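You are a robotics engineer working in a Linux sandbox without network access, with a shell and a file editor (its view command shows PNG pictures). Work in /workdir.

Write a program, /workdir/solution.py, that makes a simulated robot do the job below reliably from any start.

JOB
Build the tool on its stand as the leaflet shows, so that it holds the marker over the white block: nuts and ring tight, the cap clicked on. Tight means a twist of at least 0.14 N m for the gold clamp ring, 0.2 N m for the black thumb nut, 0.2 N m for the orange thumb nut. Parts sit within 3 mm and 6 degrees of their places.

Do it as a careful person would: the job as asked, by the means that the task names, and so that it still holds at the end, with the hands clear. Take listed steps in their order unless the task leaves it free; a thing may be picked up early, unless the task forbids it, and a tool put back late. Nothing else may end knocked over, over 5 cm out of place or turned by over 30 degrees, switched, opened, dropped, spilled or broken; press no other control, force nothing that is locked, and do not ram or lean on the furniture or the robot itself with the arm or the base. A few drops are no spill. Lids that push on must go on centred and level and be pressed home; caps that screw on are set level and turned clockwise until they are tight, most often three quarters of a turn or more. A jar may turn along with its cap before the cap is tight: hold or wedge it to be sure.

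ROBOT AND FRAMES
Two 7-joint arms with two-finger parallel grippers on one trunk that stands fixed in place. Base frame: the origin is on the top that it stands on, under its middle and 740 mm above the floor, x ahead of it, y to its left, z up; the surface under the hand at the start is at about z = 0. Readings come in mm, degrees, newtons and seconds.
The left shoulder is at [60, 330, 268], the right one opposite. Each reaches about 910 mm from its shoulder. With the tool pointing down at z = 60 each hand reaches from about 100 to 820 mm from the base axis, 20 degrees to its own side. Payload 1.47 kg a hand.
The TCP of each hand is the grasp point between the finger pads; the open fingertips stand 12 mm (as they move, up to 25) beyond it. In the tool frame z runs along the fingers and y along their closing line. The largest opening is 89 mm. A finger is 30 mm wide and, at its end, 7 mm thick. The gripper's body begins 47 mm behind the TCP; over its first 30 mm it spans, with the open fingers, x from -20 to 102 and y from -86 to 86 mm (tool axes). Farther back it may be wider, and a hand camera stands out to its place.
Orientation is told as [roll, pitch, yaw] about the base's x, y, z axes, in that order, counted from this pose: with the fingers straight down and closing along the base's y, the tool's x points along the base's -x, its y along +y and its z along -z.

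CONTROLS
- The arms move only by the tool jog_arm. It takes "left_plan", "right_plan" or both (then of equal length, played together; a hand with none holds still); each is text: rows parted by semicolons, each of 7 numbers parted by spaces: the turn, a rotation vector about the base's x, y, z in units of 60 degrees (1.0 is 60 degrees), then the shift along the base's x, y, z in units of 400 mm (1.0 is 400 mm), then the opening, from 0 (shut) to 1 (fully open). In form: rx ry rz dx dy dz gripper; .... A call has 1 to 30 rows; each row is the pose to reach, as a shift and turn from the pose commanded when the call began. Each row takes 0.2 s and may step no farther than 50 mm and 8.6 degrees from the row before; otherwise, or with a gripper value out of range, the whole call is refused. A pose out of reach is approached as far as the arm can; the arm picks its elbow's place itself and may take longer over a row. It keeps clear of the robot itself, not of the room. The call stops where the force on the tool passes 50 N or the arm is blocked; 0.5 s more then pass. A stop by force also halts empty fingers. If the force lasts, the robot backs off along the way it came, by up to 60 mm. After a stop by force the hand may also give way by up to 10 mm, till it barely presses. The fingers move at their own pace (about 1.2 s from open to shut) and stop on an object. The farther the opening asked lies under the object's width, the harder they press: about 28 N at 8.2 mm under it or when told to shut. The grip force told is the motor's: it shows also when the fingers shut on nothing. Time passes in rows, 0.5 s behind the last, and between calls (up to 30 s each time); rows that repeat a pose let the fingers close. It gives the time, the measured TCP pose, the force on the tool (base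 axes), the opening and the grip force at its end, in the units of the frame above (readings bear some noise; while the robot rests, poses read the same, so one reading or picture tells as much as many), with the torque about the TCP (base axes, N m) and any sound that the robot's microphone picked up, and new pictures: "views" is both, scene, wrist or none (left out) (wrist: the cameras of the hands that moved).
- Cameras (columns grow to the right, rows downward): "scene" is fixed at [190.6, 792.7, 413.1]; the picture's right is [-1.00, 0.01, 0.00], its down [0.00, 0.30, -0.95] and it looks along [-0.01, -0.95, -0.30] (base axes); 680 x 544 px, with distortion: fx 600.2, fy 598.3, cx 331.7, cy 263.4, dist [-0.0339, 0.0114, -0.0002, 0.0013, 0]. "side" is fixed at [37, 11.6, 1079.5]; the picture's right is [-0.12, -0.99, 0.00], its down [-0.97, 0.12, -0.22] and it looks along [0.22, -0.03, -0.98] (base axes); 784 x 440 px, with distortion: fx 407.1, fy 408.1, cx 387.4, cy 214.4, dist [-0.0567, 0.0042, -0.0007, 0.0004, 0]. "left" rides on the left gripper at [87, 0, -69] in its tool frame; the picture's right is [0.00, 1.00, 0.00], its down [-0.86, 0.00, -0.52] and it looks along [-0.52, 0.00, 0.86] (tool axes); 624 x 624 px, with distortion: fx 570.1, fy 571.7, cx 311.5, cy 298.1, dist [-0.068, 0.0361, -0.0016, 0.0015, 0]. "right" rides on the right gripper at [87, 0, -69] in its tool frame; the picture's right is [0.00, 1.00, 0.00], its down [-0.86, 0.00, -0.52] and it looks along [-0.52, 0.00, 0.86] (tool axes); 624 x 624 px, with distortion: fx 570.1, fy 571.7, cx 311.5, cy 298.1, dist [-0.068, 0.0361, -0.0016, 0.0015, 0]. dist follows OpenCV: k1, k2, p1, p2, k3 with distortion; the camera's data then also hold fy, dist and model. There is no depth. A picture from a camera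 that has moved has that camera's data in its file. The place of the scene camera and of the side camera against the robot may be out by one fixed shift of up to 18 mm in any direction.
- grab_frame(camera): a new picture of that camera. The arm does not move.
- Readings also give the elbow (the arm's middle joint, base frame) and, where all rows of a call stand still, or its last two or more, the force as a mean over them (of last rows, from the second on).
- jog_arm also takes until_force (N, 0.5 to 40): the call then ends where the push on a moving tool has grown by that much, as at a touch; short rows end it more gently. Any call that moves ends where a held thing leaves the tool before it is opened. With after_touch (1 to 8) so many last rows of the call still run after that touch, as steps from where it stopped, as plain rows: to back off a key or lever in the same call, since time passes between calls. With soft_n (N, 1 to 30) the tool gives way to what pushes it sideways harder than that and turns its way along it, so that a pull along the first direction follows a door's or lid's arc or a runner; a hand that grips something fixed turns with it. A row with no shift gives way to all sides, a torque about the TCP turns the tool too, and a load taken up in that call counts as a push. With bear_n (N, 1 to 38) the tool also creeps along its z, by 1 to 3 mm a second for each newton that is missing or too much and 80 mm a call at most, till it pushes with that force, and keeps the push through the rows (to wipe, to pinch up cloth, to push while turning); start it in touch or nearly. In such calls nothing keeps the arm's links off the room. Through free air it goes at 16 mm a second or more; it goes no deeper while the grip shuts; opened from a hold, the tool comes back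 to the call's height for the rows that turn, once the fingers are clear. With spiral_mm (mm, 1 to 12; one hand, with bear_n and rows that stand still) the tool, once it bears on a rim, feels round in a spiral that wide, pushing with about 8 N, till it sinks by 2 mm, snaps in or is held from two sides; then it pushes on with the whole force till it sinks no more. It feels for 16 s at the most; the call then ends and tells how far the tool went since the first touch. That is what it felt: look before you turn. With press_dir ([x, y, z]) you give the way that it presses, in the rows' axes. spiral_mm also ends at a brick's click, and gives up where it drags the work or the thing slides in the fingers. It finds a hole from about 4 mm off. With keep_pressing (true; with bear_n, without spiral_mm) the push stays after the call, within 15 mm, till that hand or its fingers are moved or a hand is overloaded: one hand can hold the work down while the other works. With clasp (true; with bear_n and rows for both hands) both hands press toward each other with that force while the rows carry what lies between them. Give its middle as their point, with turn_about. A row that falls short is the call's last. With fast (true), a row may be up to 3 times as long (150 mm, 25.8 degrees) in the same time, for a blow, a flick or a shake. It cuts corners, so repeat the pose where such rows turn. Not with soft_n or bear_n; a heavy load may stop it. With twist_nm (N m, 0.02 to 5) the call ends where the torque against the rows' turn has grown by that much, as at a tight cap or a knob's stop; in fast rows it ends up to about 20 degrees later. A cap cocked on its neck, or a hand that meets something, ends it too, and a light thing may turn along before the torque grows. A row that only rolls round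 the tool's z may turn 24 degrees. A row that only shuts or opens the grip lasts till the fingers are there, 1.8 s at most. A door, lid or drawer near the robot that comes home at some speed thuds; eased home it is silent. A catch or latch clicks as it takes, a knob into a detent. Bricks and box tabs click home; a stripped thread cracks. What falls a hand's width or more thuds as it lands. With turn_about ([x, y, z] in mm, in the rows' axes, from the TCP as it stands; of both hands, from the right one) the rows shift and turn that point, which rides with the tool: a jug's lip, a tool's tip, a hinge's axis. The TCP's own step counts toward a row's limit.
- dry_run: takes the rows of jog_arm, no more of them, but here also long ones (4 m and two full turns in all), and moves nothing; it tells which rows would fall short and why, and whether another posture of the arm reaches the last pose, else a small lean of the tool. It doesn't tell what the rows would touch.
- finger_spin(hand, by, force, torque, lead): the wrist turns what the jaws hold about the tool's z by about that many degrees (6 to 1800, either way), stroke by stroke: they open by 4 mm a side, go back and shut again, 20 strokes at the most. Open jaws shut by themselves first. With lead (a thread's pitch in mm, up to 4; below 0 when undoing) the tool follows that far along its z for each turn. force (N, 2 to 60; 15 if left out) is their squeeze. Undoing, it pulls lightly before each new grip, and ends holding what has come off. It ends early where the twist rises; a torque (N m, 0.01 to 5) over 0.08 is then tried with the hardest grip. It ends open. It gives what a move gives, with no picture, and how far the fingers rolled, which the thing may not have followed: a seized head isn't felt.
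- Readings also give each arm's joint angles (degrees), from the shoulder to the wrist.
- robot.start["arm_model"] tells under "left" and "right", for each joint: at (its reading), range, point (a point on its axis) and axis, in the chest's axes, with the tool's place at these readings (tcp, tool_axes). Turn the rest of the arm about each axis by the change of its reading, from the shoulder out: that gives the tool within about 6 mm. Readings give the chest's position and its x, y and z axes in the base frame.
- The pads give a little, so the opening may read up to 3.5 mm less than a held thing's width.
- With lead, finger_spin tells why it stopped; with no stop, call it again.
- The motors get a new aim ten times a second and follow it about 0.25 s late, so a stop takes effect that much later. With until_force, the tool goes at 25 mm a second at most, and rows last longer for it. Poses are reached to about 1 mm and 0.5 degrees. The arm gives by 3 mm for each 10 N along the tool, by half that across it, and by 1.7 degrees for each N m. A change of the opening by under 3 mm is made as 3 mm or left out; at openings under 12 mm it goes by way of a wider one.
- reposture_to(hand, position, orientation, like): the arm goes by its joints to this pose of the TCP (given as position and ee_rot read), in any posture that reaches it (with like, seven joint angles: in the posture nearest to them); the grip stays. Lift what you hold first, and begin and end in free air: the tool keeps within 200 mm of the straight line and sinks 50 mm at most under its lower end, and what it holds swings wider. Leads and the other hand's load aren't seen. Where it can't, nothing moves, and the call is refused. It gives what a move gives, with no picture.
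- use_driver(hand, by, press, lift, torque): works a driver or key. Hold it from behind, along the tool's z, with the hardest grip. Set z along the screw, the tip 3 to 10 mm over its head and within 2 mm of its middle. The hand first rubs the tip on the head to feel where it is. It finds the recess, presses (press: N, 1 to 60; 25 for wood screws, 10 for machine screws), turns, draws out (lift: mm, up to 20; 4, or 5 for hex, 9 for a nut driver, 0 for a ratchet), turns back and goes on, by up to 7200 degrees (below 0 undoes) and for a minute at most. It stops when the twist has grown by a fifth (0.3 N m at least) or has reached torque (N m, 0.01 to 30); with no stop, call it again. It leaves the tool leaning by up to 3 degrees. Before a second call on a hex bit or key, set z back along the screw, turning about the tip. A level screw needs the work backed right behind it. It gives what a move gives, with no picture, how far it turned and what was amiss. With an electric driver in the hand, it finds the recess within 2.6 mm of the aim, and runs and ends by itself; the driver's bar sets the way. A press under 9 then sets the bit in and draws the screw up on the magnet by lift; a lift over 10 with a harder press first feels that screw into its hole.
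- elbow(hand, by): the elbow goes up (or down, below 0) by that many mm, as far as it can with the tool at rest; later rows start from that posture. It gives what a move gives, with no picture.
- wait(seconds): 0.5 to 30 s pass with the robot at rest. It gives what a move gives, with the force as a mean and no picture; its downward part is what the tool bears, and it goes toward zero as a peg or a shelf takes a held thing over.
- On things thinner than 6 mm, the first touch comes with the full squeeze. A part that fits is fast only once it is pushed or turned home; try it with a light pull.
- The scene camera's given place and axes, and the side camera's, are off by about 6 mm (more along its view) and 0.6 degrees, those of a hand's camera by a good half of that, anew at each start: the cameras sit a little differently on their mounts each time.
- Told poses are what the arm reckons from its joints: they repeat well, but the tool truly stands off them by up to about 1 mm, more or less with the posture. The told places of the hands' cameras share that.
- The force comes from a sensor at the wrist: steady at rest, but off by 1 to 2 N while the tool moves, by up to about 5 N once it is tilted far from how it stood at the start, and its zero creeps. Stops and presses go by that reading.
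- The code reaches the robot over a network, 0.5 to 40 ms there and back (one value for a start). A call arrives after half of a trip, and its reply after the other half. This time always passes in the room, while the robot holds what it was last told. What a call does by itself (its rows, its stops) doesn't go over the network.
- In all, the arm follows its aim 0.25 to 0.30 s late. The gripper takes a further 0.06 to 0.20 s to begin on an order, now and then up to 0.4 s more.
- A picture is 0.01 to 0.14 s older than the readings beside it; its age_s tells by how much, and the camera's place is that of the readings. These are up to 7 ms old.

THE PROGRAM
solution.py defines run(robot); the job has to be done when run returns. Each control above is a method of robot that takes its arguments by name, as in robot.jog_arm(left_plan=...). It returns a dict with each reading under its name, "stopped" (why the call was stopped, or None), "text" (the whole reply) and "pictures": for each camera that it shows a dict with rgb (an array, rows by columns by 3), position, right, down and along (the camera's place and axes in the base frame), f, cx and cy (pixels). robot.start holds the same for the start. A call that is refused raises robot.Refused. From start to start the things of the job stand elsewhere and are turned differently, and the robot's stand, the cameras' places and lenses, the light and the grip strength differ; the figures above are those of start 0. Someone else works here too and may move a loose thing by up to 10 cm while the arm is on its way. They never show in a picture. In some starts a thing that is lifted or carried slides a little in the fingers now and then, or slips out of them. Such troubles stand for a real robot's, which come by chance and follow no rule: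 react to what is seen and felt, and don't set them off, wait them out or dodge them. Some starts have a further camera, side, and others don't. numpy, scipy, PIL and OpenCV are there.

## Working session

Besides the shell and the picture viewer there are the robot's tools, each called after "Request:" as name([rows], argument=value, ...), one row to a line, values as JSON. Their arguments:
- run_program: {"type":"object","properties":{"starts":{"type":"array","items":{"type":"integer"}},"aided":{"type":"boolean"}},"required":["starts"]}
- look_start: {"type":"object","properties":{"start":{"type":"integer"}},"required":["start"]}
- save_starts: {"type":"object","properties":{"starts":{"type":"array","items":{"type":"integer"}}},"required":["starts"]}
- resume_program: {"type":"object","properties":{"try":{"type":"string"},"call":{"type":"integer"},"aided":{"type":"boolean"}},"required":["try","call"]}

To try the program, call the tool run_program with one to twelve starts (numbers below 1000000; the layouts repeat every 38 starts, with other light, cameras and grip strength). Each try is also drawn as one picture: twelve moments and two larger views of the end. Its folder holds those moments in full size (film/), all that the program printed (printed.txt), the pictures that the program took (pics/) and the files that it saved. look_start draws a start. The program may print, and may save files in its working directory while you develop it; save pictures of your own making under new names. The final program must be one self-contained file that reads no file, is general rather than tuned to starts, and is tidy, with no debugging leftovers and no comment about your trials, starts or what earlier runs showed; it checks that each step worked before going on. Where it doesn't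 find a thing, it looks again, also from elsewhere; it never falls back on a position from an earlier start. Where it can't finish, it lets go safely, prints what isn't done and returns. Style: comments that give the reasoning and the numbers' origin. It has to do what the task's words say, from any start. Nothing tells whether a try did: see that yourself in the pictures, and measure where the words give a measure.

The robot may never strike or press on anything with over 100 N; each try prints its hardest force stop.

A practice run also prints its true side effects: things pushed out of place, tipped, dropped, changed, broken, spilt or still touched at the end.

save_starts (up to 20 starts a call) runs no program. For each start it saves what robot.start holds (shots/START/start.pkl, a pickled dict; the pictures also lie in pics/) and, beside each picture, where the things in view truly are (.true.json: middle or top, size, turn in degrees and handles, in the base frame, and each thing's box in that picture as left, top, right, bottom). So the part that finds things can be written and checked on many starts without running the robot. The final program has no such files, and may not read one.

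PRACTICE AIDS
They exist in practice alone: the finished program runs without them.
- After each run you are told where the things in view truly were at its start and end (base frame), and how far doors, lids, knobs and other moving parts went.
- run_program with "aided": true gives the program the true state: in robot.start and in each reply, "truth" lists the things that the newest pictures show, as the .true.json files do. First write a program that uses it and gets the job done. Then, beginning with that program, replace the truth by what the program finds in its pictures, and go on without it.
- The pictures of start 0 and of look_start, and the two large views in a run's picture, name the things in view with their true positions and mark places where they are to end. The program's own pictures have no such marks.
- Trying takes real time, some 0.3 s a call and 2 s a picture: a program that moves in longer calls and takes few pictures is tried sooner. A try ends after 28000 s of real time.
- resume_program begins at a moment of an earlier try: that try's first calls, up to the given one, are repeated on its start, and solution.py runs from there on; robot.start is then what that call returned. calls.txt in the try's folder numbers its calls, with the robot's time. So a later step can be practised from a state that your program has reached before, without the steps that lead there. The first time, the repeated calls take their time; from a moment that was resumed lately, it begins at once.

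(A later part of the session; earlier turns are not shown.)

```bash
cd /workdir; cat src/h_job.py
```

```text
# ---------------------------------------------------------------- taking a part and putting it down

SHINY = ("rod", "spring")       # their glints mislead a close fit
CLOSE = (10, 6, 4, 3, 2, 2)     # reaches for a fit from close by
UP = (0.0, 0.0, 1.0)


def measure_hold(hand, view):
    """Follow the load's sliding in the fingers. The model's own errors drop out, as only the change counts.

    One picture hardly tells down from aside, and a part slides the way that it is pulled; so
    down is tried first, and any other way must fit clearly better.
    """
    thing = hand.load
    if hand.seen is not None:
        T, support = max((fit(view, thing.shape, shifted(view.tool @ hand.seen, z=-slide), (0.03, 0.03, 3, 0.03, 0.03, 0.03))
                          for slide in (0, 3, 6)), key=lambda f: f[1])
        free, free_support = fit(view, thing.shape, T, (1.5, 0.5, 0.1, 0.3, 1, 1), CLOSE, axes=view.tool)
        if max(support, free_support) > 0.35:
            seen = inverse(view.tool) @ (free if free_support > support + 0.05 else T)
            hand.hold, hand.seen = seen @ inverse(hand.seen) @ hand.hold, seen
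    thing.pose = view.tool @ hand.hold


def come_in(pick, thing):
    """Bring the open fingers round a part. It is measured from afar, and again with the fingertips just over it."""
    hand, cell = pick.hand, pick.hand.cell
    T = pick.start @ inverse(pick.hold)
    joints = way_in(Surroundings(hand, [thing], later=True), T, pick.opening)[1]
    hand.travel(backed(T, APPROACH), joints, opening=pick.opening)
    hand.enter(-T[:3, 2])
    just_over = fingertip(pick.opening) - carry(pick.hold, thing.shape.skin)[:, 2].min() + 6
    for least in (0.5, 0.3)[:1 if thing.base else 2]:
        relocate(cell, hand.look(), thing, least)
        if not alike(thing.pose, pick.start, 10, 10):
            raise Trouble(f"the {thing.kind} has moved")
        T = thing.pose @ inverse(pick.hold)
        hand.move(backed(T, just_over))
    if hand.feel([shifted(T, z=3 * pick.grazing)], 8):
        raise Trouble(f"the fingers met something on the way to the {thing.kind}")
    if pick.grazing:
        # The floor is felt, as a millimetre matters here. The fingertips come forward as they shut.
        touched = hand.feel([shifted(T, z=-4)], 3, step=0.7)
        hand.move(shifted(hand.aim, z=0.7 + max(fingertip(pick.width) - fingertip(pick.opening), 0)) if touched else T)
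        thing.pose = shifted(thing.pose, z=hand.pose[2, 3] - T[2, 3])


def take(pick, thing):
    hand = pick.hand
    hand.cell.make_way(hand)
    hand.pick, thing.pose = pick, pick.start
    come_in(pick, thing)
    hand.set_fingers(0)
    if not -4.5 < hand.width - pick.width < 3:
        thing.lost = True
        raise Trouble(f"the fingers closed to {hand.width:.0f} mm on the {thing.kind}")
    # The pads have centred the part and turned it square, and it still rests where it did.
    hand.pick = pick._replace(start=thing.pose)
    hand.load, hand.held, hand.hold, hand.seen = thing, hand.width, inverse(hand.pose) @ thing.pose, None
    hand.hold[1, 3] = pick.hold[1, 3]
    if thing.kind not in SHINY:
        view, others = hand.look(), hand.cell.solids(without=[thing])
        lean = 0.01 if abs(wrap(tilt_of(thing.pose), 90)) < 1 else 2
        T, support = fit(view, thing.shape, view.tool @ hand.hold, (1, 1, 0.01, lean, lean, 1), CLOSE, others)
        hand.hold = inverse(view.tool) @ T if support > 0.4 else hand.hold
        T, support = fit(view, thing.shape, view.tool @ hand.hold, (1.5, 0.5, 0.1, 0.3, 1, 1), others=others, axes=view.tool)
        hand.seen = inverse(view.tool) @ T if support > 0.4 else None
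    hand.leave()


def let_go(hand, opening, farther=0.0):
    hand.load = None
    hand.set_fingers(opening)
    hand.leave(farther)


def set_down(hand, spot):
    """Leave the load at a pose, on the table or where it was taken; a touch tells when it is down."""
    thing = hand.load
    T = shifted(spot @ inverse(hand.hold), z=max(1 - lowest(hand_boxes(hand.width)[:2], spot @ inverse(hand.hold)), 0))
    hand.travel(backed(T, APPROACH), way_in(Surroundings(hand, later=True), T, hand.pick.opening)[1])
    hand.enter(-T[:3, 2])
    before = hand.hold
    measure_hold(hand, hand.look())
    T = T @ before @ inverse(hand.hold)
    over = shifted(T, z=6)
    hand.move(backed(over, 40))
    if not hand.feel([over], 6):
        hand.feel([shifted(T, z=-5)], 3, step=1)
    thing.pose = come_to_rest(thing.shape, shifted(spot, *(hand.pose @ hand.hold - spot)[:2, 3]))
    thing.lost = (hand.pose @ hand.hold)[2, 3] > spot[2, 3] + 7       # it will fall, and may tumble
    let_go(hand, hand.pick.opening)


def fetch(cell, step):
    """Get a part for the step into a hand that can seat it. Returns that hand."""
    for _ in range(4):
        _, thing, pick, spot = plan(cell, step, [(t, t.pose) for t in cell.all_of(step.kind) if not t.placed])
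        if pick is None:
            break
        pick.hand.failures.append(pick.start @ inverse(pick.hold))      # in case this comes to nothing
        take(pick, thing)
        if spot is None:
            return pick.hand
        thing.base = None
        set_down(pick.hand, spot)
        if thing.lost:
            find(cell, thing)
    raise Trouble(f"no way to take the {step.kind}")


# ---------------------------------------------------------------- working at the stand

def measure_work(cell, view, part):
    """Measure the stand with all that is on it, which takes out the arm's own error in this posture.

    Heights are better known than seen. The part that matters next has some play of its own, so it
    is then measured by itself; a start to one side, where a twist may have dragged it, must fit clearly better.
    """
    stand, work = cell.stand, [t for t in cell.known() if t.placed]
    cell.move(stand, fit(view, stand.shape, stand.pose, (1.5, 1.5, 0.01, 0.01, 0.01, 0.3), (8, 5, 3, 2),
                         cell.solids(without=[stand] + work), riders=[(t.shape, t.pose) for t in work if t.kind != "spring"])[0])
    if part is not stand:
        free = 0.5, 0.5, 0.01, 0.05, 0.05, 0.01 if part.kind in ROUND else 0.5
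        fits = [fit(view, part.shape, shifted(part.pose, *aside * stand.pose[:3, 1]), free, (8, 5, 3, 2), cell.solids(without=[part]))
                for aside in (0, -1.5, 1.5)]
        cell.move(part, fits[np.argmax([support for _, support in fits] + np.array([0.1, 0, 0]))][0])


def go_over(hands, step, holds, opening):
    """Bring the best of the hands over the step's place, and look. Returns the hand, its hold, the yaw and the view."""
    options = [(*best_seat(Surroundings(hand, [step.thing], later=True), step, hold, opening), hand, hold)
               for hand in hands for hold in holds]
    # A hand that is parked has a long way to come.
    _, yaw, joints, hand, hold = min(options, key=lambda o: o[0] + norm(o[3].pose[:2, 3] - step.seat(0)[:2, 3]) / 250)
    if yaw is None:
        raise Trouble(f"no room for a hand at the place of the {step.kind}")
    T = shifted(step.seat(yaw), z=step.fall) @ inverse(hold)
    step.tried = hand, T
    hand.cell.make_way(hand)
    hand.travel(shifted(T, z=step.entry + VIEW_GAP), joints, opening=None if hand.load else opening)
    hand.enter(UP)
    return hand, hold, yaw, hand.look()


def height_over(hand, seat):
    return (inverse(seat) @ hand.pose @ hand.hold)[2, 3]


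# A hole's chamfer draws a part in from about 1.3 mm off; these shifts leave no gap out to 4 mm.
ASIDE = np.r_[[(0, 0, 0)], hoop(1.6, 0, 6), hoop(3.1, 0, 12)]


def lower(hand, step, seat, height):
    """Slide the load down its guide from a height until it rests.

    Where it catches on a rim, it is lifted and tried again a little aside. At a narrows, the hand
    feels round for the way in. Where it sticks in between, the guide draws the hand into line.
    """
    def at(height):
        return shifted(seat, *ASIDE[catches]) @ pose(z=height) @ inverse(hand.hold)

    def near(marks, height):
        return any(abs(height - mark) <= 4.5 for mark in marks)

    rest, catches, jams = step.rest + step.fall, 0, 0
    # A rod or spring may have slid unseen in the fingers, and a nut has yet to find its thread.
    low_enough = rest + (7 if step.kind in SHINY else 4.5 if step.torque else 2.5)
    while catches < len(ASIDE) and jams < 5:
        hand.move(at(height + 3), within=np.inf)
        # A stop comes 0.3 s late, so the rows are short wherever a touch is likely.
        heights = np.arange(rest - (0 if step.fall else 4.4), height + 2, 1.25)[::-1]
        hand.feel([at(h) for h in heights if near((*step.rims, *step.narrows, rest), h)], 6, step=40)
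        height = height_over(hand, seat)
        if height > low_enough:
            measure_hold(hand, hand.look())
            if near(step.rims, height):
                catches += 1
            elif near(step.narrows, height):
                hand.bear(8, 2, spiral_mm=2.5)
                catches, jams = 0, jams + 1
            else:
                hand.bear(10, 4, soft_n=2)
                seat, catches, jams = shifted(seat, *(hand.pose @ hand.hold - seat)[:2, 3]), 0, jams + 1
            height = height_over(hand, seat)
        if height <= low_enough:
            return
    raise Trouble(f"the {step.kind} does not go in")


def swing(hand, T, thing):
    """Room to roll the hand about an upright tool pose: the turn to the start of a stroke, and the stroke (degrees)."""
    around, boxes = Surroundings(hand, [thing]), swept(hand_boxes(GRIPS[thing.kind][0].width + RELEASE), 10)
    least, ends = min(around.gap(boxes, T) - 0.5, 4), []
    for way in (-5, 5):
        turn = 0
        while (abs(turn) < 180 and abs(hand.joints[6] - turn - way) < 168
               and around.gap(boxes, turned(T, turn + way, T[:3, 3])) >= least):
            turn += way
        ends.append(turn)
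    stroke = min(ends[1] - ends[0], 180)
    if stroke < 20:
        raise Trouble(f"no room to turn the {thing.kind}")
    return np.clip(stroke / 2, ends[0] + stroke, ends[1]), stroke


def rolled_from(hand, T):
    """How far the hand has rolled clockwise from the tool pose T."""
    return (yaw_of(T) - yaw_of(hand.pose) + 90) % 360 - 90


def regrip(hand, T, width):
    """Open, roll back to the tool pose T, and grip again. A row that only rolls may turn by 24 degrees."""
    angle = rolled_from(hand, T)
    rows = [hand.aim] + [T @ pose(yaw=left) for left in np.linspace(angle, 0, int(abs(angle) / 23) + 2)]
    hand.jog([(P, width + RELEASE) for P in rows] + [(T, 0)])


def start_thread(hand, step, seat, height):
    """Set a nut on its thread and turn it under a light push, until it holds against a pull."""
    begin, stroke = swing(hand, seat @ inverse(hand.hold), hand.load)
    seat, zero = turned(seat, begin, seat[:3, 3]), hand.reading("force")[2]
    for again in range(5):
        lower(hand, step, seat, height)
        if again or height_over(hand, seat) > step.rest + 1.3:
            hand.bear(8, 2, spiral_mm=3)
        hand.roll(stroke, 12, bear_n=5)
        level, height = hand.pose, height_over(hand, seat)
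        # A stud holds back at once; the ring's holder rides on the springs and takes the longer lift.
        for lift in (2.5, 6):
            hand.move(shifted(level, z=lift), 2, np.inf)
            if zero - hand.reading("force")[2] > 2:
                hand.move(level)
                step.turned = stroke
                return
        hand.roll(-stroke, 12)
    raise Trouble(f"the {step.kind} does not take its thread")


def install(hand, step):
    """Put the load on its place and let go."""
    opening = hand.pick.width + RELEASE
    _, _, yaw, view = go_over([hand], step, [hand.hold], opening)
    measure_hold(hand, view)
    measure_work(hand.cell, view, step.base.thing)
    (start_thread if step.torque else lower)(hand, step, step.seat(yaw), step.entry + 7)
    step.note(hand.load, yaw)
    let_go(hand, opening, 20)


def reach(cell, step, holds, opening, part=None):
    """Bring an empty hand over a part that is on its place. Returns the hand and the tool pose for the hold."""
    hand, hold, yaw, view = go_over(cell.hands, step, holds, opening)
    measure_work(cell, view, part or step.base.thing)
    return hand, step.thing.pose @ pose(yaw=yaw) @ inverse(hold)


def enclose(hand, T):
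    """Go down to T with open fingers."""
    hand.move(shifted(T, z=25))
    if hand.feel([T], 8):
        raise Trouble("the fingers met something at the stand")


def tighten(cell, step):
    """Run a nut down stroke by stroke; once it is snug, go on by 3 degrees at a time and read the twist at rest.

    The threads advance 1 mm a turn. The twist is taken to 1.6 times what is asked, or to 1.25 times if the pads slip.
    """
    thing, grip = step.thing, GRIPS[step.kind][0]
    hand, T = reach(cell, step, [hold_of(grip, 0)], grip.width + RELEASE)
    begin, stroke = swing(hand, T, thing)
    T = turned(T, begin, T[:3, 3])
    enclose(hand, shifted(T, z=max(step.rest - step.turned / 360, 0)))
    zero, snug = hand.reading("torque")[2], False
    while step.turned < 360 * (step.rest + 4):
        regrip(hand, shifted(T, z=max(step.rest - step.turned / 360, 0)), grip.width)
        if abs(hand.width - grip.width) > 4:
            step.undo()
            raise Trouble(f"the {step.kind} is not on its thread")
        if snug:
            twists = [0]
            while twists[-1] < 1.6 * step.torque and 3 * len(twists) <= min(stroke, 60):
                hand.roll(3, 1.5)
                twists.append(hand.reading("torque")[2] - zero)
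            if twists[-1] >= 1.6 * step.torque or min(twists[-4:]) >= 1.25 * step.torque:
                let_go(hand, grip.width + RELEASE, 20)
                return
            snug = twists[-1] > 0.06
        else:       # fast while it surely has 2 mm left to go
            snug = hand.roll(stroke, 24 if step.turned + stroke < 360 * (step.rest - 2) else 8, twist_nm=0.1)
        step.turned += rolled_from(hand, T)
    step.turned = 360 * step.rest
    raise Trouble(f"the {step.kind} does not get tight")


def press_home(cell, step):
    """Press on a slender part's top with shut fingers; the height at which it stops tells that it is in.

    The cap is pressed harder and harder until it is heard to snap on.
    """
    top = step.thing.shape.edges[:, 2].max()
    hand, T = reach(cell, step, [inverse(tool_pose((0, 0, top + fingertip(0)), 0))], 0)
    if not hand.feel([shifted(T, z=12)], 5, step=5):
        hand.feel([shifted(T, z=-6)], 4, step=1)
    for force in step.presses if -5 < hand.pose[2, 3] - T[2, 3] < 15 else ():
        if not any("snap" in sound for sound in cell.sounds[step.begun:]):
            hand.bear(force, 8)
    height = hand.pose[2, 3] - T[2, 3]
    hand.leave()
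    if abs(height) > 3:
        step.undo()
        raise Trouble(f"the top of the {step.kind} is {height:.0f} mm off")
    if step.kind == "cap" and not any("snap" in sound for sound in cell.sounds[step.begun:]):
        raise Trouble("the cap has not clicked")


def sits(cell, step, view, height=0.0):
    """Whether a picture shows the part on its place, or so much higher."""
    measure_work(cell, view, step.base.thing)
    shape, T = step.thing.shape, shifted(step.thing.pose, z=height)
    if step.kind == "spring":
        return polish([Clues(view, [], "spring", T[:3, 3])], shape, T, STANDING, (1, 0.7))[0] > 0.15
    seen, support = fit(view, shape, T, (0.5, 0.5, 3, 2, 2, 2), CLOSE, cell.solids(without=[step.thing]))
    return support > 0.45 and norm(carry(seen, shape.middle) - carry(T, shape.middle)) < 3


def check(cell, step):
    """Look at the part from where the hand is; if that leaves a doubt, from three more sides."""
    hand = step.tried[0]
    if not (sits(cell, step, hand.look()) or any(sits(cell, step, view) for view in look_round([hand], step.thing.middle))):
        step.undo()
        raise Trouble(f"the {step.kind} does not show on its place")


def stayed(cell, step, thing):
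    """Whether a part that was lost over its place has ended up on it."""
    if step.thing or thing.kind != step.kind or norm(thing.pose[:2, 3] - step.seat(0)[:2, 3]) > 10:
        return False
    step.note(thing, min(step.yaws, key=lambda yaw: norm(turn_between(step.seat(yaw), thing.pose))))
    views = look_round(cell.hands, thing.middle)
    if max(sum(sits(cell, step, view, height) for view in views) for height in {0, step.rest}) <= len(views) / 2:
        step.undo()
    return thing.placed


def true_up(cell, step):
    """Tightening the first nut drags the body round within the play of its holes, which would take the marker
    aside by up to 3 mm. While one nut alone holds the body, it can still be swung back by its column."""
    body, width = step.thing, 24
    for _ in range(4):
        hand, T = reach(cell, step, [inverse(tool_pose((COLUMN_STUD, 0, 94), yaw)) for yaw in ACROSS], width + RELEASE, body)
        # The aim is 0.6 mm past the line, as the ring will drag the carriage back by twice that.
        error = 0.6 - carry(inverse(cell.stand.pose) @ body.pose, (CARRIAGE_AT + HOLDER, 0, 0))[1]
        if abs(error) < 0.9:
            break
        enclose(hand, T)
        hand.set_fingers(0)
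        # The column is two thirds as far from the nut as the marker is; the arm gives by a millimetre.
        shift = (error * 2 / 3 + np.sign(error)) * cell.stand.pose[:3, 1]
        hand.jog([(P, 0) for P in hand.rows([shifted(hand.aim, *shift)], 1)])
        let_go(hand, width + RELEASE)
    if hand.way_out:
        hand.leave()
```

```bash
cd /workdir; cat src/f_survey.py src/f_tfind.py
```

```text
# ---------------------------------------------------------------- finding things

ON_BENCH = {"stand": 1, "easel": 1, "rack": 1, "body": 1, "block": 1, "mount": 1, "carriage": 1, "plate": 1,
            "post": 2, "black nut": 2, "orange nut": 1, "ring": 1}
# Where the other parts stand in the rack: along it, and the height of their lower end.
IN_RACK = (("rod", -95, 4), ("rod", -55, 4), ("spring", -20, 20), ("spring", 15, 20), ("cap", 50, 20), ("marker", 90, 23))


def overlap(a, b):
    """Whether two things claim the same room, by more than the 4 mm that a far look may be off."""
    apart = norm(carry(a.pose, a.shape.middle) - carry(b.pose, b.shape.middle))
    if not 22 < apart < 450:
        return apart <= 22
    for outer, inner in ((a, b), (b, a)):
        back = inverse(outer.pose) @ inner.pose
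        points = carry(back, np.r_[inner.shape.skin[::3], [inner.shape.middle]])
        if any((points @ faces[:, :3].T + faces[:, 3]).max(1).min() < -4 for faces in outer.shape.solids):
            return True
    return False


def in_frame(tool, points):
    """Which points a hand's camera would show well: inside the picture, and not near the fingers."""
    local = carry(inverse(tool @ CAMERA), points)
    x, y = local[:, :2].T / np.maximum(local[:, 2], 1)
    return (np.abs(x) < 0.47 - 0.5 * (y - 0.05).clip(0)) & (y > -0.45) & (y < 0.33)


def calibrate(hand, views):
    """Correct the camera's place on the hand so that all its looks at the stand agree.

    In each look the stand and the open fingers are fitted freely. The fingers
    fix where the camera is; the stand, seen from several sides, how it is turned.
    Until the stand has been found, the fingers alone must do.
    """
    stand = hand.cell.stand
    others = hand.cell.solids(without=[stand])
    # What is expected: the mount within 2 to 3 mm and 0.3 degrees; the stand flat on the table.
    prior = np.r_[2, 2, 3, np.radians([0.3] * 3), 20, 20, 1.5, np.radians([0.15, 0.15, 5])] ** -2.0
    total, stand_pose = np.zeros(12), stand.pose if stand else pose()
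    for turn, reaches in enumerate(((16, 10, 6, 4), (40, 24, 16, 10, 6, 3), (16, 10, 6, 3), (4, 2, 2))):
        A, b = np.diag(prior), -prior * total
        for view, shape in itertools.product(views, [SHAPES["stand"]] * bool(stand) + [OPEN_FINGERS] * bool(turn)):
            is_stand = shape is not OPEN_FINGERS
            expected = stand_pose if is_stand else view.tool
            centre = expected[:3, 3]
            T, support = fit(view, shape, expected, (3, 3, 3, 0.3, 0.3, 0.3) if turn else ON_TABLE,
                             reaches[-4:] if is_stand else reaches, others)
            if support < (0.5 if is_stand else 0.75):
                continue
            seen, pull = Sight(view, shape, T, others).equations(T, centre, 2)
            pull += seen @ np.r_[T[:3, 3] - centre, np.radians(turn_between(expected, T))]
            # Each look at the stand has an error of its own: the arm reckons to 0.5 mm, and the
            # plate's bevelled edge leaves its distance open. The fingers are the same in all looks.
            slip = np.r_[(0.5, 0.5, 2) if is_stand else (0.1, 0.1, 0.1), np.radians([0.15, 0.15, 0.1])]
            loosen = np.linalg.inv(np.eye(6) + seen * slip ** 2) / (1 if is_stand else len(views))
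            R, lever = view.camera[:3, :3], np.cross(np.eye(3), centre - view.eye)
            jacobian = np.c_[np.block([[R, -lever @ R], [0 * R, R]]), -np.eye(6) * is_stand]
            A, b = A + jacobian.T @ loosen @ seen @ jacobian, b - jacobian.T @ loosen @ pull
        step = np.linalg.solve(A, b)
        total += step
        hand.mount = hand.mount @ twisted(np.eye(4), step[:6], np.zeros(3))
        stand_pose = twisted(stand_pose, step[6:], stand_pose[:3, 3])


def stations_round(hand, point):
    """Up to three tool poses, well apart, from which the hand's camera looks at a point; and their total cost."""
    around, options = Surroundings(hand, later=True), []
    for yaw, (distance, pitch, cost) in itertools.product(range(0, 360, 30), ((320, 0, 0), (320, 20, 1), (430, 10, 2))):
        T = tool_pose(point, yaw, pitch) @ pose(*(-CAMERA[:3, 3] - distance * CAMERA[:3, 2]))
        if around.tool_gap(T, FULL_OPENING) > 25:
            eye = carry(T, CAMERA[:3, 3])
            hidden = any(blocked(shape.solids, carry(inverse(at), [point]), carry(inverse(at), eye))[0]
                         for shape, at in hand.cell.solids())
            options.append((cost + 3 * hidden + around.posture([T])[0] + hand.distrust(T), yaw, T))
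    chosen = []
    for cost, yaw, T in sorted(options, key=lambda option: option[0]):
        if cost < 8 and len(chosen) < 3 and all(abs(wrap(yaw - other)) > 70 for _, other, _ in chosen):
            chosen.append((cost, yaw, T))
    return sum(cost - 8 for cost, _, _ in chosen), [T for _, _, T in chosen]


def look_round(hands, point, count=3):
    """Pictures of a point from so many sides, by the hand that reaches round it best."""
    # A hand that is parked has a long way to come.
    _, stations, hand = min(((cost + norm(hand.pose[:2, 3] - point[:2]) / 200, stations, hand) for hand in hands
                             for cost, stations in [stations_round(hand, point)]), key=lambda option: option[0])
    views = []
    for T in stations[:count]:
        try:
            hand.cell.make_way(hand)
            hand.travel(T, opening=FULL_OPENING)
            views.append(hand.look())
        except Trouble as why:
            print(why)
            hand.failures.append(T)
    return views


class Survey:
    """Looks over the bench from high up, always from where most of the unseen table shows."""

    HEIGHT = 400.0      # the fingertips stay over 100 mm above the easel, the tallest thing

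    def __init__(self, cell):
        self.cell = cell
        self.spots = np.array([(x, y, 10.0) for x in range(-20, 700, 40) for y in range(-960, 961, 40)])
        self.views, self.sightings = [], []

    def shown(self, tool):
        shown = in_frame(tool, self.spots)
        for thing in self.cell.things:
            if thing.kind in ("trunk", "easel", "corner"):
                back = inverse(thing.pose)
                shown[shown] = ~blocked(thing.shape.solids, carry(back, self.spots[shown]),
                                        carry(back @ tool, CAMERA[:3, 3]), -12)
        return shown

    def next_station(self, hand, looks):
        """The best place for another look by this hand, while its half has table seen fewer times than that."""
        side = np.sign(hand.arm.shoulder[1])
        seen = sum(self.shown(view.tool) * 1 for view in self.views) + np.zeros(len(self.spots))
        wanted = self.cell.on_bench(self.spots) & (side * self.spots[:, 1] > -30) & (seen < looks)
        around = Surroundings(hand)
        stations = [tool_pose((x, side * y, self.HEIGHT), yaw) for x in (260, 350, 440)
                    for y in range(-60, 560, 100) for yaw in range(0, 360, 30)]
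        gains = [(self.shown(T) & wanted).sum() for T in stations]
        for k in np.argsort(gains)[::-1]:
            if gains[k] < 4:
                break
            if around.tool_gap(stations[k], FULL_OPENING) > 45 and around.posture([stations[k]])[0] < 1:
                return stations[k]
        return None

    def study(self, view):
        if np.allclose(view.hand.mount, np.eye(4)):
            calibrate(view.hand, [view])
        self.views.append(view)
        ahead = view.eye[:2] + 250 * view.camera[:2, 2] / norm(view.camera[:2, 2])
        self.sightings += [(support, kind, T, view) for kind in TOP_FACES
                           for support, T in search(view, kind, ahead, 330) if support > 0.55]
        self.sort_out()

    def sort_out(self):
        """Keep the best-supported sightings that fit together: no two in one place, none behind the easel."""
        def agreeing(kind, T):
            """The same thing in other views, which are off by up to 12 mm before the cameras are calibrated."""
            best = {}
            for support, other, at, view in self.sightings:
                if other == kind and norm(at[:2, 3] - T[:2, 3]) < 14:
                    best[view] = max(best.get(view, (0,)), (support, *at[:2, 3]))
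            return np.array(list(best.values()))

        ranked = []
        for support, kind, T, view in self.sightings:
            same = agreeing(kind, T)
            middle = np.average(same[:, 1:], 0, weights=same[:, 0] - 0.5)
            ranked.append((support + 0.08 * min(len(same) - 1, 2), kind, shifted(T, *(middle - T[:2, 3])), view))
        order = {"stand": 0, "easel": 1, "rack": 2}
        ranked.sort(key=lambda r: (order.get(r[1], 3), -r[0]))
        cell = self.cell
        cell.things = cell.all_of("trunk")
        for score, kind, T, view in ranked:
            thing = Thing(kind, T)
            if (score < 0.7 or len(cell.all_of(kind)) >= ON_BENCH[kind]
                    or not (100 < T[0, 3] < 450 if kind == "stand" else cell.stand and cell.on_bench(T[None, :3, 3])[0])
                    or any(overlap(thing, other) for other in cell.things)
                    or any(blocked(e.shape.solids, carry(inverse(e.pose), [thing.middle]), carry(inverse(e.pose), view.eye), 5)[0]
                           for e in cell.all_of("easel"))):
                continue
            cell.things.append(thing)
            if kind == "stand":
                cell.things += [Thing("corner", pose(*(T[:2, 3] + corner))) for corner in CORNERS]
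        # Until the stand tells where the walls are, they are taken to be as near as the bench allows.
        cell.things.append(Thing("walls", pose(*(cell.stand.pose[:2, 3] if cell.stand else (230, 230)))))
        for rack in cell.all_of("rack"):
            cell.things += [Thing(kind, rack.pose @ pose(x, 0, z), rack) for kind, x, z in IN_RACK]

    def missing(self):
        return [kind for kind, count in ON_BENCH.items() if len(self.cell.all_of(kind)) < count]

    def sweep(self, looks):
        """Look until all the table has been seen so many times; after the first round, only while something is missing."""
        for hand in self.cell.hands:
            for _ in range(8):
                station = self.next_station(hand, looks) if looks == 1 or self.missing() else None
                if station is None:
                    break
                self.cell.make_way(hand, self.HEIGHT)
                hand.travel(station, floor=self.HEIGHT)
                self.study(hand.look())

    def calibrate(self):
        """Calibrate both cameras on three looks at the stand or more, and study all the pictures anew."""
        stand, views = self.cell.stand, self.views
        for hand in self.cell.hands:
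            good = sum(Sight(view, stand.shape, stand.pose).share > 0.6 for view in views if view.hand is hand)
            if good < 3:
                views += look_round([hand], stand.middle, 3 - good)
            calibrate(hand, [view for view in views if view.hand is hand])
        self.views, self.sightings = [], []
        for view in views:
            self.study(view)

    def run(self):
        cell = self.cell
        self.sort_out()
        for looks in (1, 2, 3):
            if not cell.stand:
                self.sweep(looks)
        if cell.stand:
            self.calibrate()
        for looks in (1, 2, 3):
            self.sweep(looks)
        for kind in self.missing():
            if kind in ("stand", "rack", "easel"):
                raise Trouble(f"the {kind} was not found")
            for _ in range(ON_BENCH[kind] - len(cell.all_of(kind))):
                cell.things.append(Thing(kind, cell.stand.pose))
                cell.things[-1].lost = True


# ---------------------------------------------------------------- things that have moved

FLAT = (1, 1, 0, 0, 0, 1)       # the freedoms of a thing that lies on a level top
STANDING = (1, 1, 0, 0, 0, 0)   # and of a round one that stands there
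ROUND = DISCS + ("rod", "spring", "marker", "cap")


def clues_to(cell, views, thing, near):
    known = [other for other in cell.known(without=[thing]) if other.kind != "walls"]
    return [Clues(view, known, thing.kind, near) for view in views]


def least_likeness(kind):
    """Chance matches reach 0.2, and 0.3 for the two plain lines of a rod; a spring's outline is ragged."""
    return {"rod": 0.36, "spring": 0.22}.get(kind, 0.35)


def leads(cell, clues, near):
    """The places at which the views show something unexplained, likeliest first, each with its number of views."""
    across = np.arange(-260, 261, 5)
    heights = (5, 16, 28, 45, 70, 100) if len(clues) > 1 else (8,)
    grid = np.stack(np.meshgrid(near[0] + across, near[1] + across, heights), -1).reshape(-1, 3)
    grid = grid[cell.on_bench(grid)]
    strangeness, shown = np.array([clue.strangeness(grid) for clue in clues]).swapaxes(0, 1)
    views = shown.sum(0)
    # What only one view shows is taken to lie on the table.
    merit = (np.sqrt(strangeness).sum(0) / (views + 0.3)) ** 2 * ((views > 1) | (grid[:, 2] < 10))
    found = []
    while merit.max(initial=0) > 0.08 and len(found) < 6:
        best = merit.argmax()
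        found.append((merit[best], grid[best], views[best]))
        merit[norm(grid[:, :2] - grid[best, :2]) < 35] = 0
    return found


def slots_near(cell, kind, point, distance):
    """The poses in which this kind of part stands in the rack, as far as they are near a point in plan."""
    slots = [cell.all_of("rack")[0].pose @ pose(x, 0, z) for other, x, z in IN_RACK if other == kind]
    return [slot for slot in slots if norm(slot[:2, 3] - point[:2]) < distance]


def slot_of(cell, kind, T):
    """The slot of the rack that holds a part with this pose, or None."""
    ends = [T, T @ pose(z=2 * SHAPES[kind].middle[2], pitch=180)][:1 + (kind in EITHER_END)]
    return next((slot for end in ends for slot in slots_near(cell, kind, end[:3, 3], 8)
                 if tilt_of(end) < 25 and end[2, 3] < slot[2, 3] + 40), None)


def settle(cell, clues, thing, T):
    """Note a pose that was found. Most fallen parts are back in the rack, or lie flat or stand upright on
    the table, the stand or the rack; that fixes their pose better than pictures do."""
    kind, shape, rack = thing.kind, thing.shape, cell.all_of("rack")[0]
    middle = carry(T, shape.middle)
    if kind in EITHER_END and T[2, 2] < 0:
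        T = centred(shape, T @ pose(pitch=180), middle)
    tilt, way = tilt_of(T), np.degrees(np.arctan2(T[1, 2], T[0, 2]))
    if kind in ROUND:
        T = centred(shape, pose(yaw=way, pitch=tilt), middle)
    rest = slot = slot_of(cell, kind, T)
    square = 90 * round(tilt / 90)
    if slot is None:
        rest = centred(shape, pose(yaw=way if square else yaw_of(T), pitch=square), middle)
        low = carry(rest, shape.skin)[:, 2].min()
        rest = shifted(rest, z=min((0, PLATE_TOP, 20), key=lambda level: abs(level - low)) - low)
    rest_score, rest = polish(clues, shape, rest, FLAT, (1.4, 1, 0.7))
    T = rest if abs(tilt - square) < 15 and rest_score > 0.85 * likeness(clues, shape, T) else T
    if kind == "block" and sum(striped_end(clue.view, T) for clue in clues) < 0:
        T = T @ pose(yaw=180)
    thing.pose, thing.base, thing.lost = T, None if slot is None else rack, False


def find(cell, thing):
    """Find a part that has fallen or was moved: look round where it was last, follow up whatever
    looks strange, and go over the whole bench from there outward."""
    last = np.r_[thing.middle[:2], 10]
    spots = np.array([(x, y, 10) for x in range(60, 700, 190) for y in range(-900, 901, 200)], float)
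    spots = spots[cell.on_bench(spots)]
    queue = [(1.0, last, 3)] + [(0.12 - norm(spot - last) / 5000, spot, 1) for spot in spots if norm(spot - last) > 110]
    checked, visits = [], 0
    while queue and visits < 12:
        _, point, count = queue.pop(int(np.argmax([merit for merit, _, _ in queue])))
        if any(norm(point[:2] - other[:2]) < 35 for other in checked):
            continue
        visits += count > 1
        views = look_round(cell.hands, point, count)
        if not views:
            continue
        clues = clues_to(cell, views, thing, point)
        matches = []
        homes = [(1, carry(slot, thing.shape.middle), len(views)) for slot in slots_near(cell, thing.kind, point, 75)]
        for merit, lead, shown in homes + leads(cell, clues, point):
            # Three views with the part well inside them give its pose; any other lead needs its own looks.
            if shown > 1 and norm(lead[:2] - point[:2]) < 75:
                score, T = best_pose(clues, thing.kind, lead)
                # The rack hides half of what stands in it, and a match just there is hardly chance.
                matches.append((score + 0.12 * (T is not None and slot_of(cell, thing.kind, T) is not None), T))
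                if matches[-1][0] > 0.55:
                    break
            else:
                queue.append((merit, lead, 3))
        score, T = max(matches, key=lambda match: match[0], default=(0.0, None))
        if score > least_likeness(thing.kind):
            settle(cell, clues, thing, T)
            return
        checked += [point] * (count > 1)
    raise Trouble(f"the {thing.kind} can't be found")


def relocate(cell, view, thing, least):
    """Measure a loose thing again from close by. With less support than the least, it counts as lost."""
    others, before = cell.solids(without=[thing]), thing.pose
    upright = tilt_of(before) < 1
    if thing.base:      # the rack shows better than the thin, shiny things in it
        rack = thing.base
        T, support = fit(view, rack.shape, rack.pose, reaches=(16, 10, 6, 3, 2, 2), others=cell.solids(without=[rack]))
        if support > 0.6:
            cell.move(rack, T)
        if thing.kind in ("marker", "cap") and upright:
            T, support = fit(view, thing.shape, thing.pose, (1, 1, 0.05, 1, 1, 0.01), (16, 10, 6, 3, 2, 2), others)
            thing.pose = T if support > 0.5 else thing.pose
    elif thing.kind in TOP_FACES and upright:
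        T, support = fit(view, thing.shape, before, reaches=(12, 8, 5, 3, 2, 2), others=others)
        if support < 0.6 and before[2, 3] < 1:
            support, T = max([(support, T), *search(view, thing.kind, before[:2, 3], 30, others=others)], key=lambda f: f[0])
        # A round or square part may have been measured in another of its like turns.
        period = 1e-6 if thing.kind in ROUND else {"post": 90, "mount": 180}.get(thing.kind, 360)
        thing.lost = support < least
        thing.pose = before if thing.lost else T @ pose(yaw=period * round(wrap(yaw_of(before) - yaw_of(T)) / period))
    else:
        score, T = polish(clues_to(cell, [view], thing, thing.middle), thing.shape, before,
                          STANDING if upright and thing.kind in ROUND else FLAT)
        thing.lost = score < least * least_likeness(thing.kind)
        thing.pose = before if thing.lost else T
    if thing.lost:
        raise Trouble(f"the {thing.kind} is not where it was")
```

```bash
cd /workdir; cat src/b_shapes.py | sed -n 1,400p
```

```text
# ---------------------------------------------------------------- wire models

class Shape:
    """A rigid thing in its own frame: points along its edges, and convex solids that hide them.

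    Every point has a tangent and a weight. A point with a radius lies on a
    cylinder's axis and stands for the cylinder's outline, wherever the eye is.
    """

    def __init__(self, gap=1.5):
        self.gap = gap
        self.rows = np.zeros((0, 8))
        self.corners = []

    def line(self, a, b, weight=1.0, radius=0.0):
        a, b = np.array(a, float), np.array(b, float)
        count = max(2, round(norm(b - a) / self.gap))
        rows = np.tile(np.r_[a, (b - a) / norm(b - a), radius, weight], (count, 1))
        rows[:, :3] += np.outer(np.arange(1, count + 1) / (count + 1), b - a)
        self.rows = np.r_[self.rows, rows]

    def loop(self, points, weight=1.0):
        for a, b in zip(points, np.roll(points, -1, 0)):
            self.line(a, b, weight)

    def circle(self, x, y, z, r, weight=1.0):
        a = np.linspace(0, 2 * np.pi, max(24, round(2 * np.pi * r / self.gap)), endpoint=False)
        zero = 0 * a
        self.rows = np.r_[self.rows, np.c_[x + r * np.cos(a), y + r * np.sin(a), z + zero,
                                           -np.sin(a), np.cos(a), zero, zero, weight + zero]]

    def box(self, x0, x1, y0, y1, z0, z1, foot=0.3):
        """The foot counts less, as the shadow on the table blurs it."""
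        low, high = rectangle(x0, x1, y0, y1, z0), rectangle(x0, x1, y0, y1, z1)
        self.loop(low, foot)
        self.loop(high)
        for a, b in zip(low, high):
            self.line(a, b)
        self.corners.append(np.r_[low, high])

    def cylinder(self, x, y, r, z0, z1, top=1.0, foot=0.3, side=1.0):
        for sign in (-1, 1):
            self.line((x, y, z0), (x, y, z1), side, sign * r)
        self.circle(x, y, z0, r, foot)
        self.circle(x, y, z1, r, top)
        self.corners.append(np.r_[hoop(r, z0), hoop(r, z1)] + (x, y, 0))

    def pin(self, x, y, r, z0, z1):
        """A stud or rod: its end tapers over 2.5 mm to half its width."""
        self.cylinder(x, y, r, z0, z1 - 2.5, top=0, foot=0)
        self.circle(x, y, z1, r / 2, 0.3)

    def edges(self):
        return self.rows[self.rows[:, 7] > 0]

    def solids(self):
        return [faces_of(c) for c in self.corners]

    def skins(self):
        return [skin_of(c, 2.5 * self.gap) for c in self.corners]

    def skin(self):
        return np.concatenate(self.skins)

    def bounds(self):
        """The box round each solid, as its lowest and highest corner."""
        return np.array([(c.min(0), c.max(0)) for c in self.corners])

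    def middle(self):
        return (self.bounds.min((0, 1)) + self.bounds.max((0, 1))) / 2

    def radius(self):
        return norm(self.skin - self.middle).max()

    def outline(self, eye):
        """The edge points as they appear from an eye given in the shape's frame."""
        point, tangent, radius = self.edges[:, :3], self.edges[:, 3:6], self.edges[:, 6]
        across = eye - point
        across -= tangent * (across * tangent).sum(1)[:, None]
        distance = np.maximum(norm(across), np.abs(radius) + 1)
        across /= distance[:, None]
        sine = np.abs(radius) / distance
        return (point + (radius * np.sqrt(1 - sine ** 2))[:, None] * np.cross(tangent, across)
                + (np.abs(radius) * sine)[:, None] * across)


STUDS = (-115.0, -60.0)     # along the stand, whose x runs from the studs to the peg
STUD_TOP = 107.0
PEG = 85.0
PLATE_TOP = 12.0


def stand_shape():
    s = Shape(2.5)
    s.box(-154.3, 154.3, -59.2, 59.2, 0, PLATE_TOP, foot=0)
    s.loop(rectangle(-45, 45, -53, -37, PLATE_TOP + 0.2), 1.5)       # the label
    s.loop(rectangle(-42, 42, -47, -43, PLATE_TOP + 0.2), 0)         # its print
    for x, y in itertools.product((-144, 144), (-49, 49)):
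        s.circle(x, y, PLATE_TOP + 0.5, 4.5, 0.3)                   # the screws
    for x in STUDS:
        s.cylinder(x, 0, 2.7, PLATE_TOP, 92, top=0, foot=0, side=0.5)
        s.pin(x, 0, 2.9, 92, STUD_TOP)
    s.box(PEG - 8, PEG + 8, -6, 6, PLATE_TOP, 18)
    return s


def rack_shape():
    s = Shape(2.5)
    s.box(-115, 115, -29.9, 29.9, 0, 20, foot=0)
    s.cylinder(90, 0, 13.9, 20, 60)                                  # the marker's cup
    for x in (-95, -55):
        s.circle(x, 0, 20, 3.3, 0)                                   # the rods' holes
    for x in (-20, 15, 50):
        s.cylinder(x, 0, 2.5, 20, 28, top=0, foot=0, side=0)         # the pegs
    return s


def easel_shape():
    """The leaflet, 428 mm wide, leans back at 60 degrees on a foot 190 mm deep."""
    s = Shape(4)
    sheet = np.array([(0, -214, 3), (0, 214, 3), (150, 214, 265), (150, -214, 265)], float)
    s.loop(sheet)
    s.corners.append(np.r_[sheet, sheet + (0, 0, 5), rectangle(0, 190, -214, 214, 0)])
    return s


COLUMNS = ((60, -330), (60, 330))


def trunk_shape():
    """The robot's fixed parts: the camera mast, which leans back, and a column under each shoulder."""
    s = Shape(3)
    s.cylinder(0, 0, 48, 0, 100)
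    s.box(-118, 76, -27, 27, 100, 124)
    s.corners.append(np.r_[hoop(20, 124), hoop(20, 900) - (215, 0, 0)])
    for column in COLUMNS:
        s.cylinder(*column, 64, 0, 14)
        s.cylinder(*column, 49, 14, 315)
    return s


CORNERS = ((313, -470), (313, 467))     # from the stand's middle, in the base's axes


def corner_shape():
    """The room in a back corner of the bench where a spool may be kept."""
    s = Shape(4)
    s.cylinder(0, 0, 106, 0, 72)
    return s


def walls_shape():
    """From the stand's middle, in the base's axes: the back wall is 460 mm on, the side wall 915 mm right."""
    s = Shape(12)
    s.box(445, 446, -900, 900, 0, 800)
    s.box(-700, 445, -901, -900, 0, 800)
    return s


def mount_shape():
    s = Shape()
    s.cylinder(0, 0, 27.8, 0, 9.9, top=0.5, foot=0.5)
    s.cylinder(0, 0, 24.5, 20, 24.3, foot=0)
    s.box(-11.05, 11.05, -8.05, 8.05, 24.3, 33.2, foot=0.5)          # the key for the block
    return s


def block_shape():
    """Its ends slope, and its top is a wave across the width; two stripes lie near the +x end."""
    s = Shape(2)
    profile = [(-27, 30.2), (-20, 32.2), (-13.5, 35.2), (-7, 38.2), (0, 40.2), (7, 40.2),
               (13.5, 38.9), (20, 37.5), (27, 37)]
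    ends = [np.array([(sign * (45 - 0.255 * z), y, z) for y, z in [(-27, 0)] + profile + [(27, 0)]])
            for sign in (-1, 1)]
    for end in ends:
        for k in range(len(end) - 1):
            s.line(end[k], end[k + 1], 1.0 if k in (0, len(end) - 2) else 0.3)
        s.line(end[0], end[-1], 0.6)
    for k in (0, 1, -2, -1):
        s.line(ends[0][k], ends[1][k], 0.6 if k in (0, -1) else 1.0)
    s.corners.append(np.concatenate([end[[0, 1, 6, -2, -1]] for end in ends]))
    return s


def post_shape():
    """A 25 mm profile with a slot in each face and a bore."""
    s = Shape(1.2)
    for quarter, y in itertools.product(range(4), (-1, 1)):
        T = pose(yaw=90 * quarter)
        for a, b, weight in (((12.45, 3 * y, 75), (12.45, 11.4 * y, 75), 1),
                             ((12.45, 3 * y, 0), (12.45, 11.4 * y, 0), 0.3),
                             ((7.15, 0, 75), (7.15, 2.6 * y, 75), 1),
                             ((7.15, 2.9 * y, 75), (10.2, 5.6 * y, 75), 1),
                             ((12.45, 3 * y, 0), (12.45, 3 * y, 75), 0.25),
                             ((12.45, 11.4 * y, 0), (12.45, 11.4 * y, 75), 0.25)):
            s.line(*carry(T, [a, b]), weight)
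    s.circle(0, 0, 75, 3.15)
    s.corners.append(np.r_[rectangle(-12.45, 12.45, -11.4, 11.4, 0), rectangle(-11.4, 11.4, -12.45, 12.45, 0),
                           rectangle(-12.45, 12.45, -11.4, 11.4, 75), rectangle(-11.4, 11.4, -12.45, 12.45, 75)])
    return s


BAR_HOLES = (-84.6, -29.6)  # along the body, whose x runs from the bar to the foot
ROD_HOLE = (78.4, 14.0)
COLUMN_STUD = 57.4
BODY_AT = STUDS[0] - BAR_HOLES[0]       # along the stand


def body_shape():
    s = Shape(2)
    s.box(-101.4, -10.9, -16.85, 16.85, 0, 13.8)                     # bar
    s.box(64.3, 101.3, -23.9, 23.9, 0, 23.8)                         # foot
    s.box(50.6, 64.3, -11.4, 11.4, 0, 88.8)                          # column
    s.pin(COLUMN_STUD, 0, 2.95, 88.8, 108)
    for x in BAR_HOLES:
        s.circle(x, 0, 13.8, 3.3)
    for y in (-1, 1):
        s.circle(ROD_HOLE[0], y * ROD_HOLE[1], 23.8, 3.1)
        s.line((-10.9, 8.85 * y, 14.9), (50.6, 8.85 * y, 69.4))      # strut
        s.line((0, 8.85 * y, 1.9), (50.6, 8.85 * y, 46.7))
    s.corners.append(np.array([(x, y, z) for y in (-8.85, 8.85)
                               for x, z in ((-10.9, 0), (-10.9, 14.9), (50.6, 69.4), (50.6, 46.7), (-2, 0))]))
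    return s


def nut_shape():
    s = Shape(1.2)
    s.cylinder(0, 0, 12.9, 5, 14.3, foot=0.15)
    s.circle(0, 0, 15, 3.2, 1.5)
    s.cylinder(0, 0, 7, 0, 5, top=0, foot=1, side=0.5)               # the steel hub
    s.circle(0, 0, 0, 3.2, 1.5)
    return s


def ring_shape():
    s = Shape(1.2)
    s.cylinder(0, 0, 13.4, 0.5, 14, top=0, foot=0.15, side=0.5)
    s.circle(0, 0, 15.2, 13.0)
    s.circle(0, 0, 15.2, 6.2, 1.5)
    s.circle(0, 0, 0, 9.7, 1.5)                                      # the thread's mouth
    return s


CARRIAGE_HOLES = -25.7
HOLDER = 23.3
CARRIAGE_AT = ROD_HOLE[0] - CARRIAGE_HOLES      # along the body


def carriage_shape():
    s = Shape()
    s.box(-36.5, -13.9, -23.85, 23.85, 0, 29.7)                      # sliding block
    s.box(-13.9, 14, -8.8, 8.8, 0, 25.5)                             # arm
    s.cylinder(HOLDER, 0, 13, 0, 29.9)
    s.cylinder(HOLDER, 0, 9.45, 29.9, 36)                            # the thread for the ring
    s.circle(HOLDER, 0, 36, 7.05)
    for y in (-1, 1):
        s.circle(CARRIAGE_HOLES, y * ROD_HOLE[1], 29.7, 3.3)
    return s


def plate_shape():
    s = Shape()
    s.box(-22, 22, -24, 24, 0, 11.9)
    for x, y in ((-11, 0), (10, -14), (10, 14)):
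        s.circle(x, y, 11.9, 3.35)
    return s


def rod_shape():
    s = Shape()
    s.cylinder(0, 0, 3, 2, 93, top=0, foot=0)
    for z in (0.5, 94.5):
        s.circle(0, 0, z, 2, 0.3)
    return s


def spring_shape():
    s = Shape()
    s.cylinder(0, 0, 5.2, 0, 34, top=0.5, foot=0.5)
    return s


def marker_shape():
    """From the tip up: nib, cone, barrel with its collar, and the red end that takes the cap."""
    s = Shape()
    s.cylinder(0, 0, 2.3, 0, 7, top=0.3, foot=0.3)
    s.cylinder(0, 0, 3.3, 7, 15, top=0, foot=0)
    s.cylinder(0, 0, 5.2, 15, 37, top=0, foot=0.5)
    for z, r in ((26, 5.2), (30, 5.2), (63.5, 6), (65, 6)):          # red bands
        s.circle(0, 0, z, r)
    s.cylinder(0, 0, 6.55, 37, 40, top=0.5, foot=0.5)
    s.cylinder(0, 0, 6, 40, 97, top=0.3, foot=0)
    s.cylinder(0, 0, 5.1, 97.3, 120.5, top=0, foot=1)
    s.circle(0, 0, 121.4, 4.7)
    return s


def cap_shape():
    s = Shape()
    s.cylinder(0, 0, 7.3, 0, 47.5, top=0, foot=1)
    s.circle(0, 0, 0, 5.4, 1.5)                                      # its mouth
    s.circle(0, 0, 49, 6.4)
    return s


SHAPES = {"stand": stand_shape(), "rack": rack_shape(), "easel": easel_shape(), "corner": corner_shape(),
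          "trunk": trunk_shape(), "walls": walls_shape(), "mount": mount_shape(),
          "block": block_shape(), "post": post_shape(), "body": body_shape(), "black nut": nut_shape(),
          "orange nut": nut_shape(), "ring": ring_shape(), "carriage": carriage_shape(),
          "plate": plate_shape(), "rod": rod_shape(), "spring": spring_shape(), "marker": marker_shape(),
          "cap": cap_shape()}

FULL_OPENING = 88.8


def fingertip(opening):
    """How far the tips stand beyond the TCP: each finger swings on a 55 mm link."""
    return np.sqrt(55 ** 2 - (opening / 2 - 9) ** 2) - 30


def open_fingers_shape():
    """The outline of the fully open fingers against the table, in the tool frame."""
    s = Shape(0.6)
    for y in (-1, 1):
        s.line((-15.55, 44.9 * y, -12), (-15.55, 44.9 * y, 9))       # the pad's far edge
        s.line((-12, 44.9 * y, 11.95), (12, 44.9 * y, 11.95))        # the pad's end
        s.line((15, 46.4 * y, 11.03), (15, 50.4 * y, 11.03), 3)      # the finger's end
        s.line((15, 52.06 * y, 6), (15, 52.06 * y, 11))              # its outer edge
    s.middle = np.zeros(3)
    return s


OPEN_FINGERS = open_fingers_shape()


def hand_boxes(opening):
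    """Boxes (lowest and highest corner, tool frame) round the gripper; the first two are the pads."""
    half, tip = opening / 2, fingertip(opening)
    finger = [((-15.5, half, tip - 41), (15.5, half + 6.5, tip)),
              ((-10, half + 6.5, tip - 41), (10, half + 14, tip - 7)),
              ((-15, min(half + 2, 30), -47), (15, half + 22, tip - 39)),
              ((-9, half + 10, -75), (9, 54 + 0.39 * opening, tip - 56))]
    boxes = []
    for low, high in finger:
        boxes += [(low, high), ((low[0], -high[1], low[2]), (high[0], -low[1], high[2]))]
    return np.array(boxes + [((-22, -53, -80), (31, 53, -47)),       # palm
                             ((-38, -53, -230), (38, 53, -80)),      # housing and flange
                             ((-57, -18, -121), (-30, 18, -81)),     # box on the far side
                             ((38, -8, -128), (80, 8, -85)),         # stalk
                             ((73, -16, -101), (112, 16, -64))], float)      # camera
```

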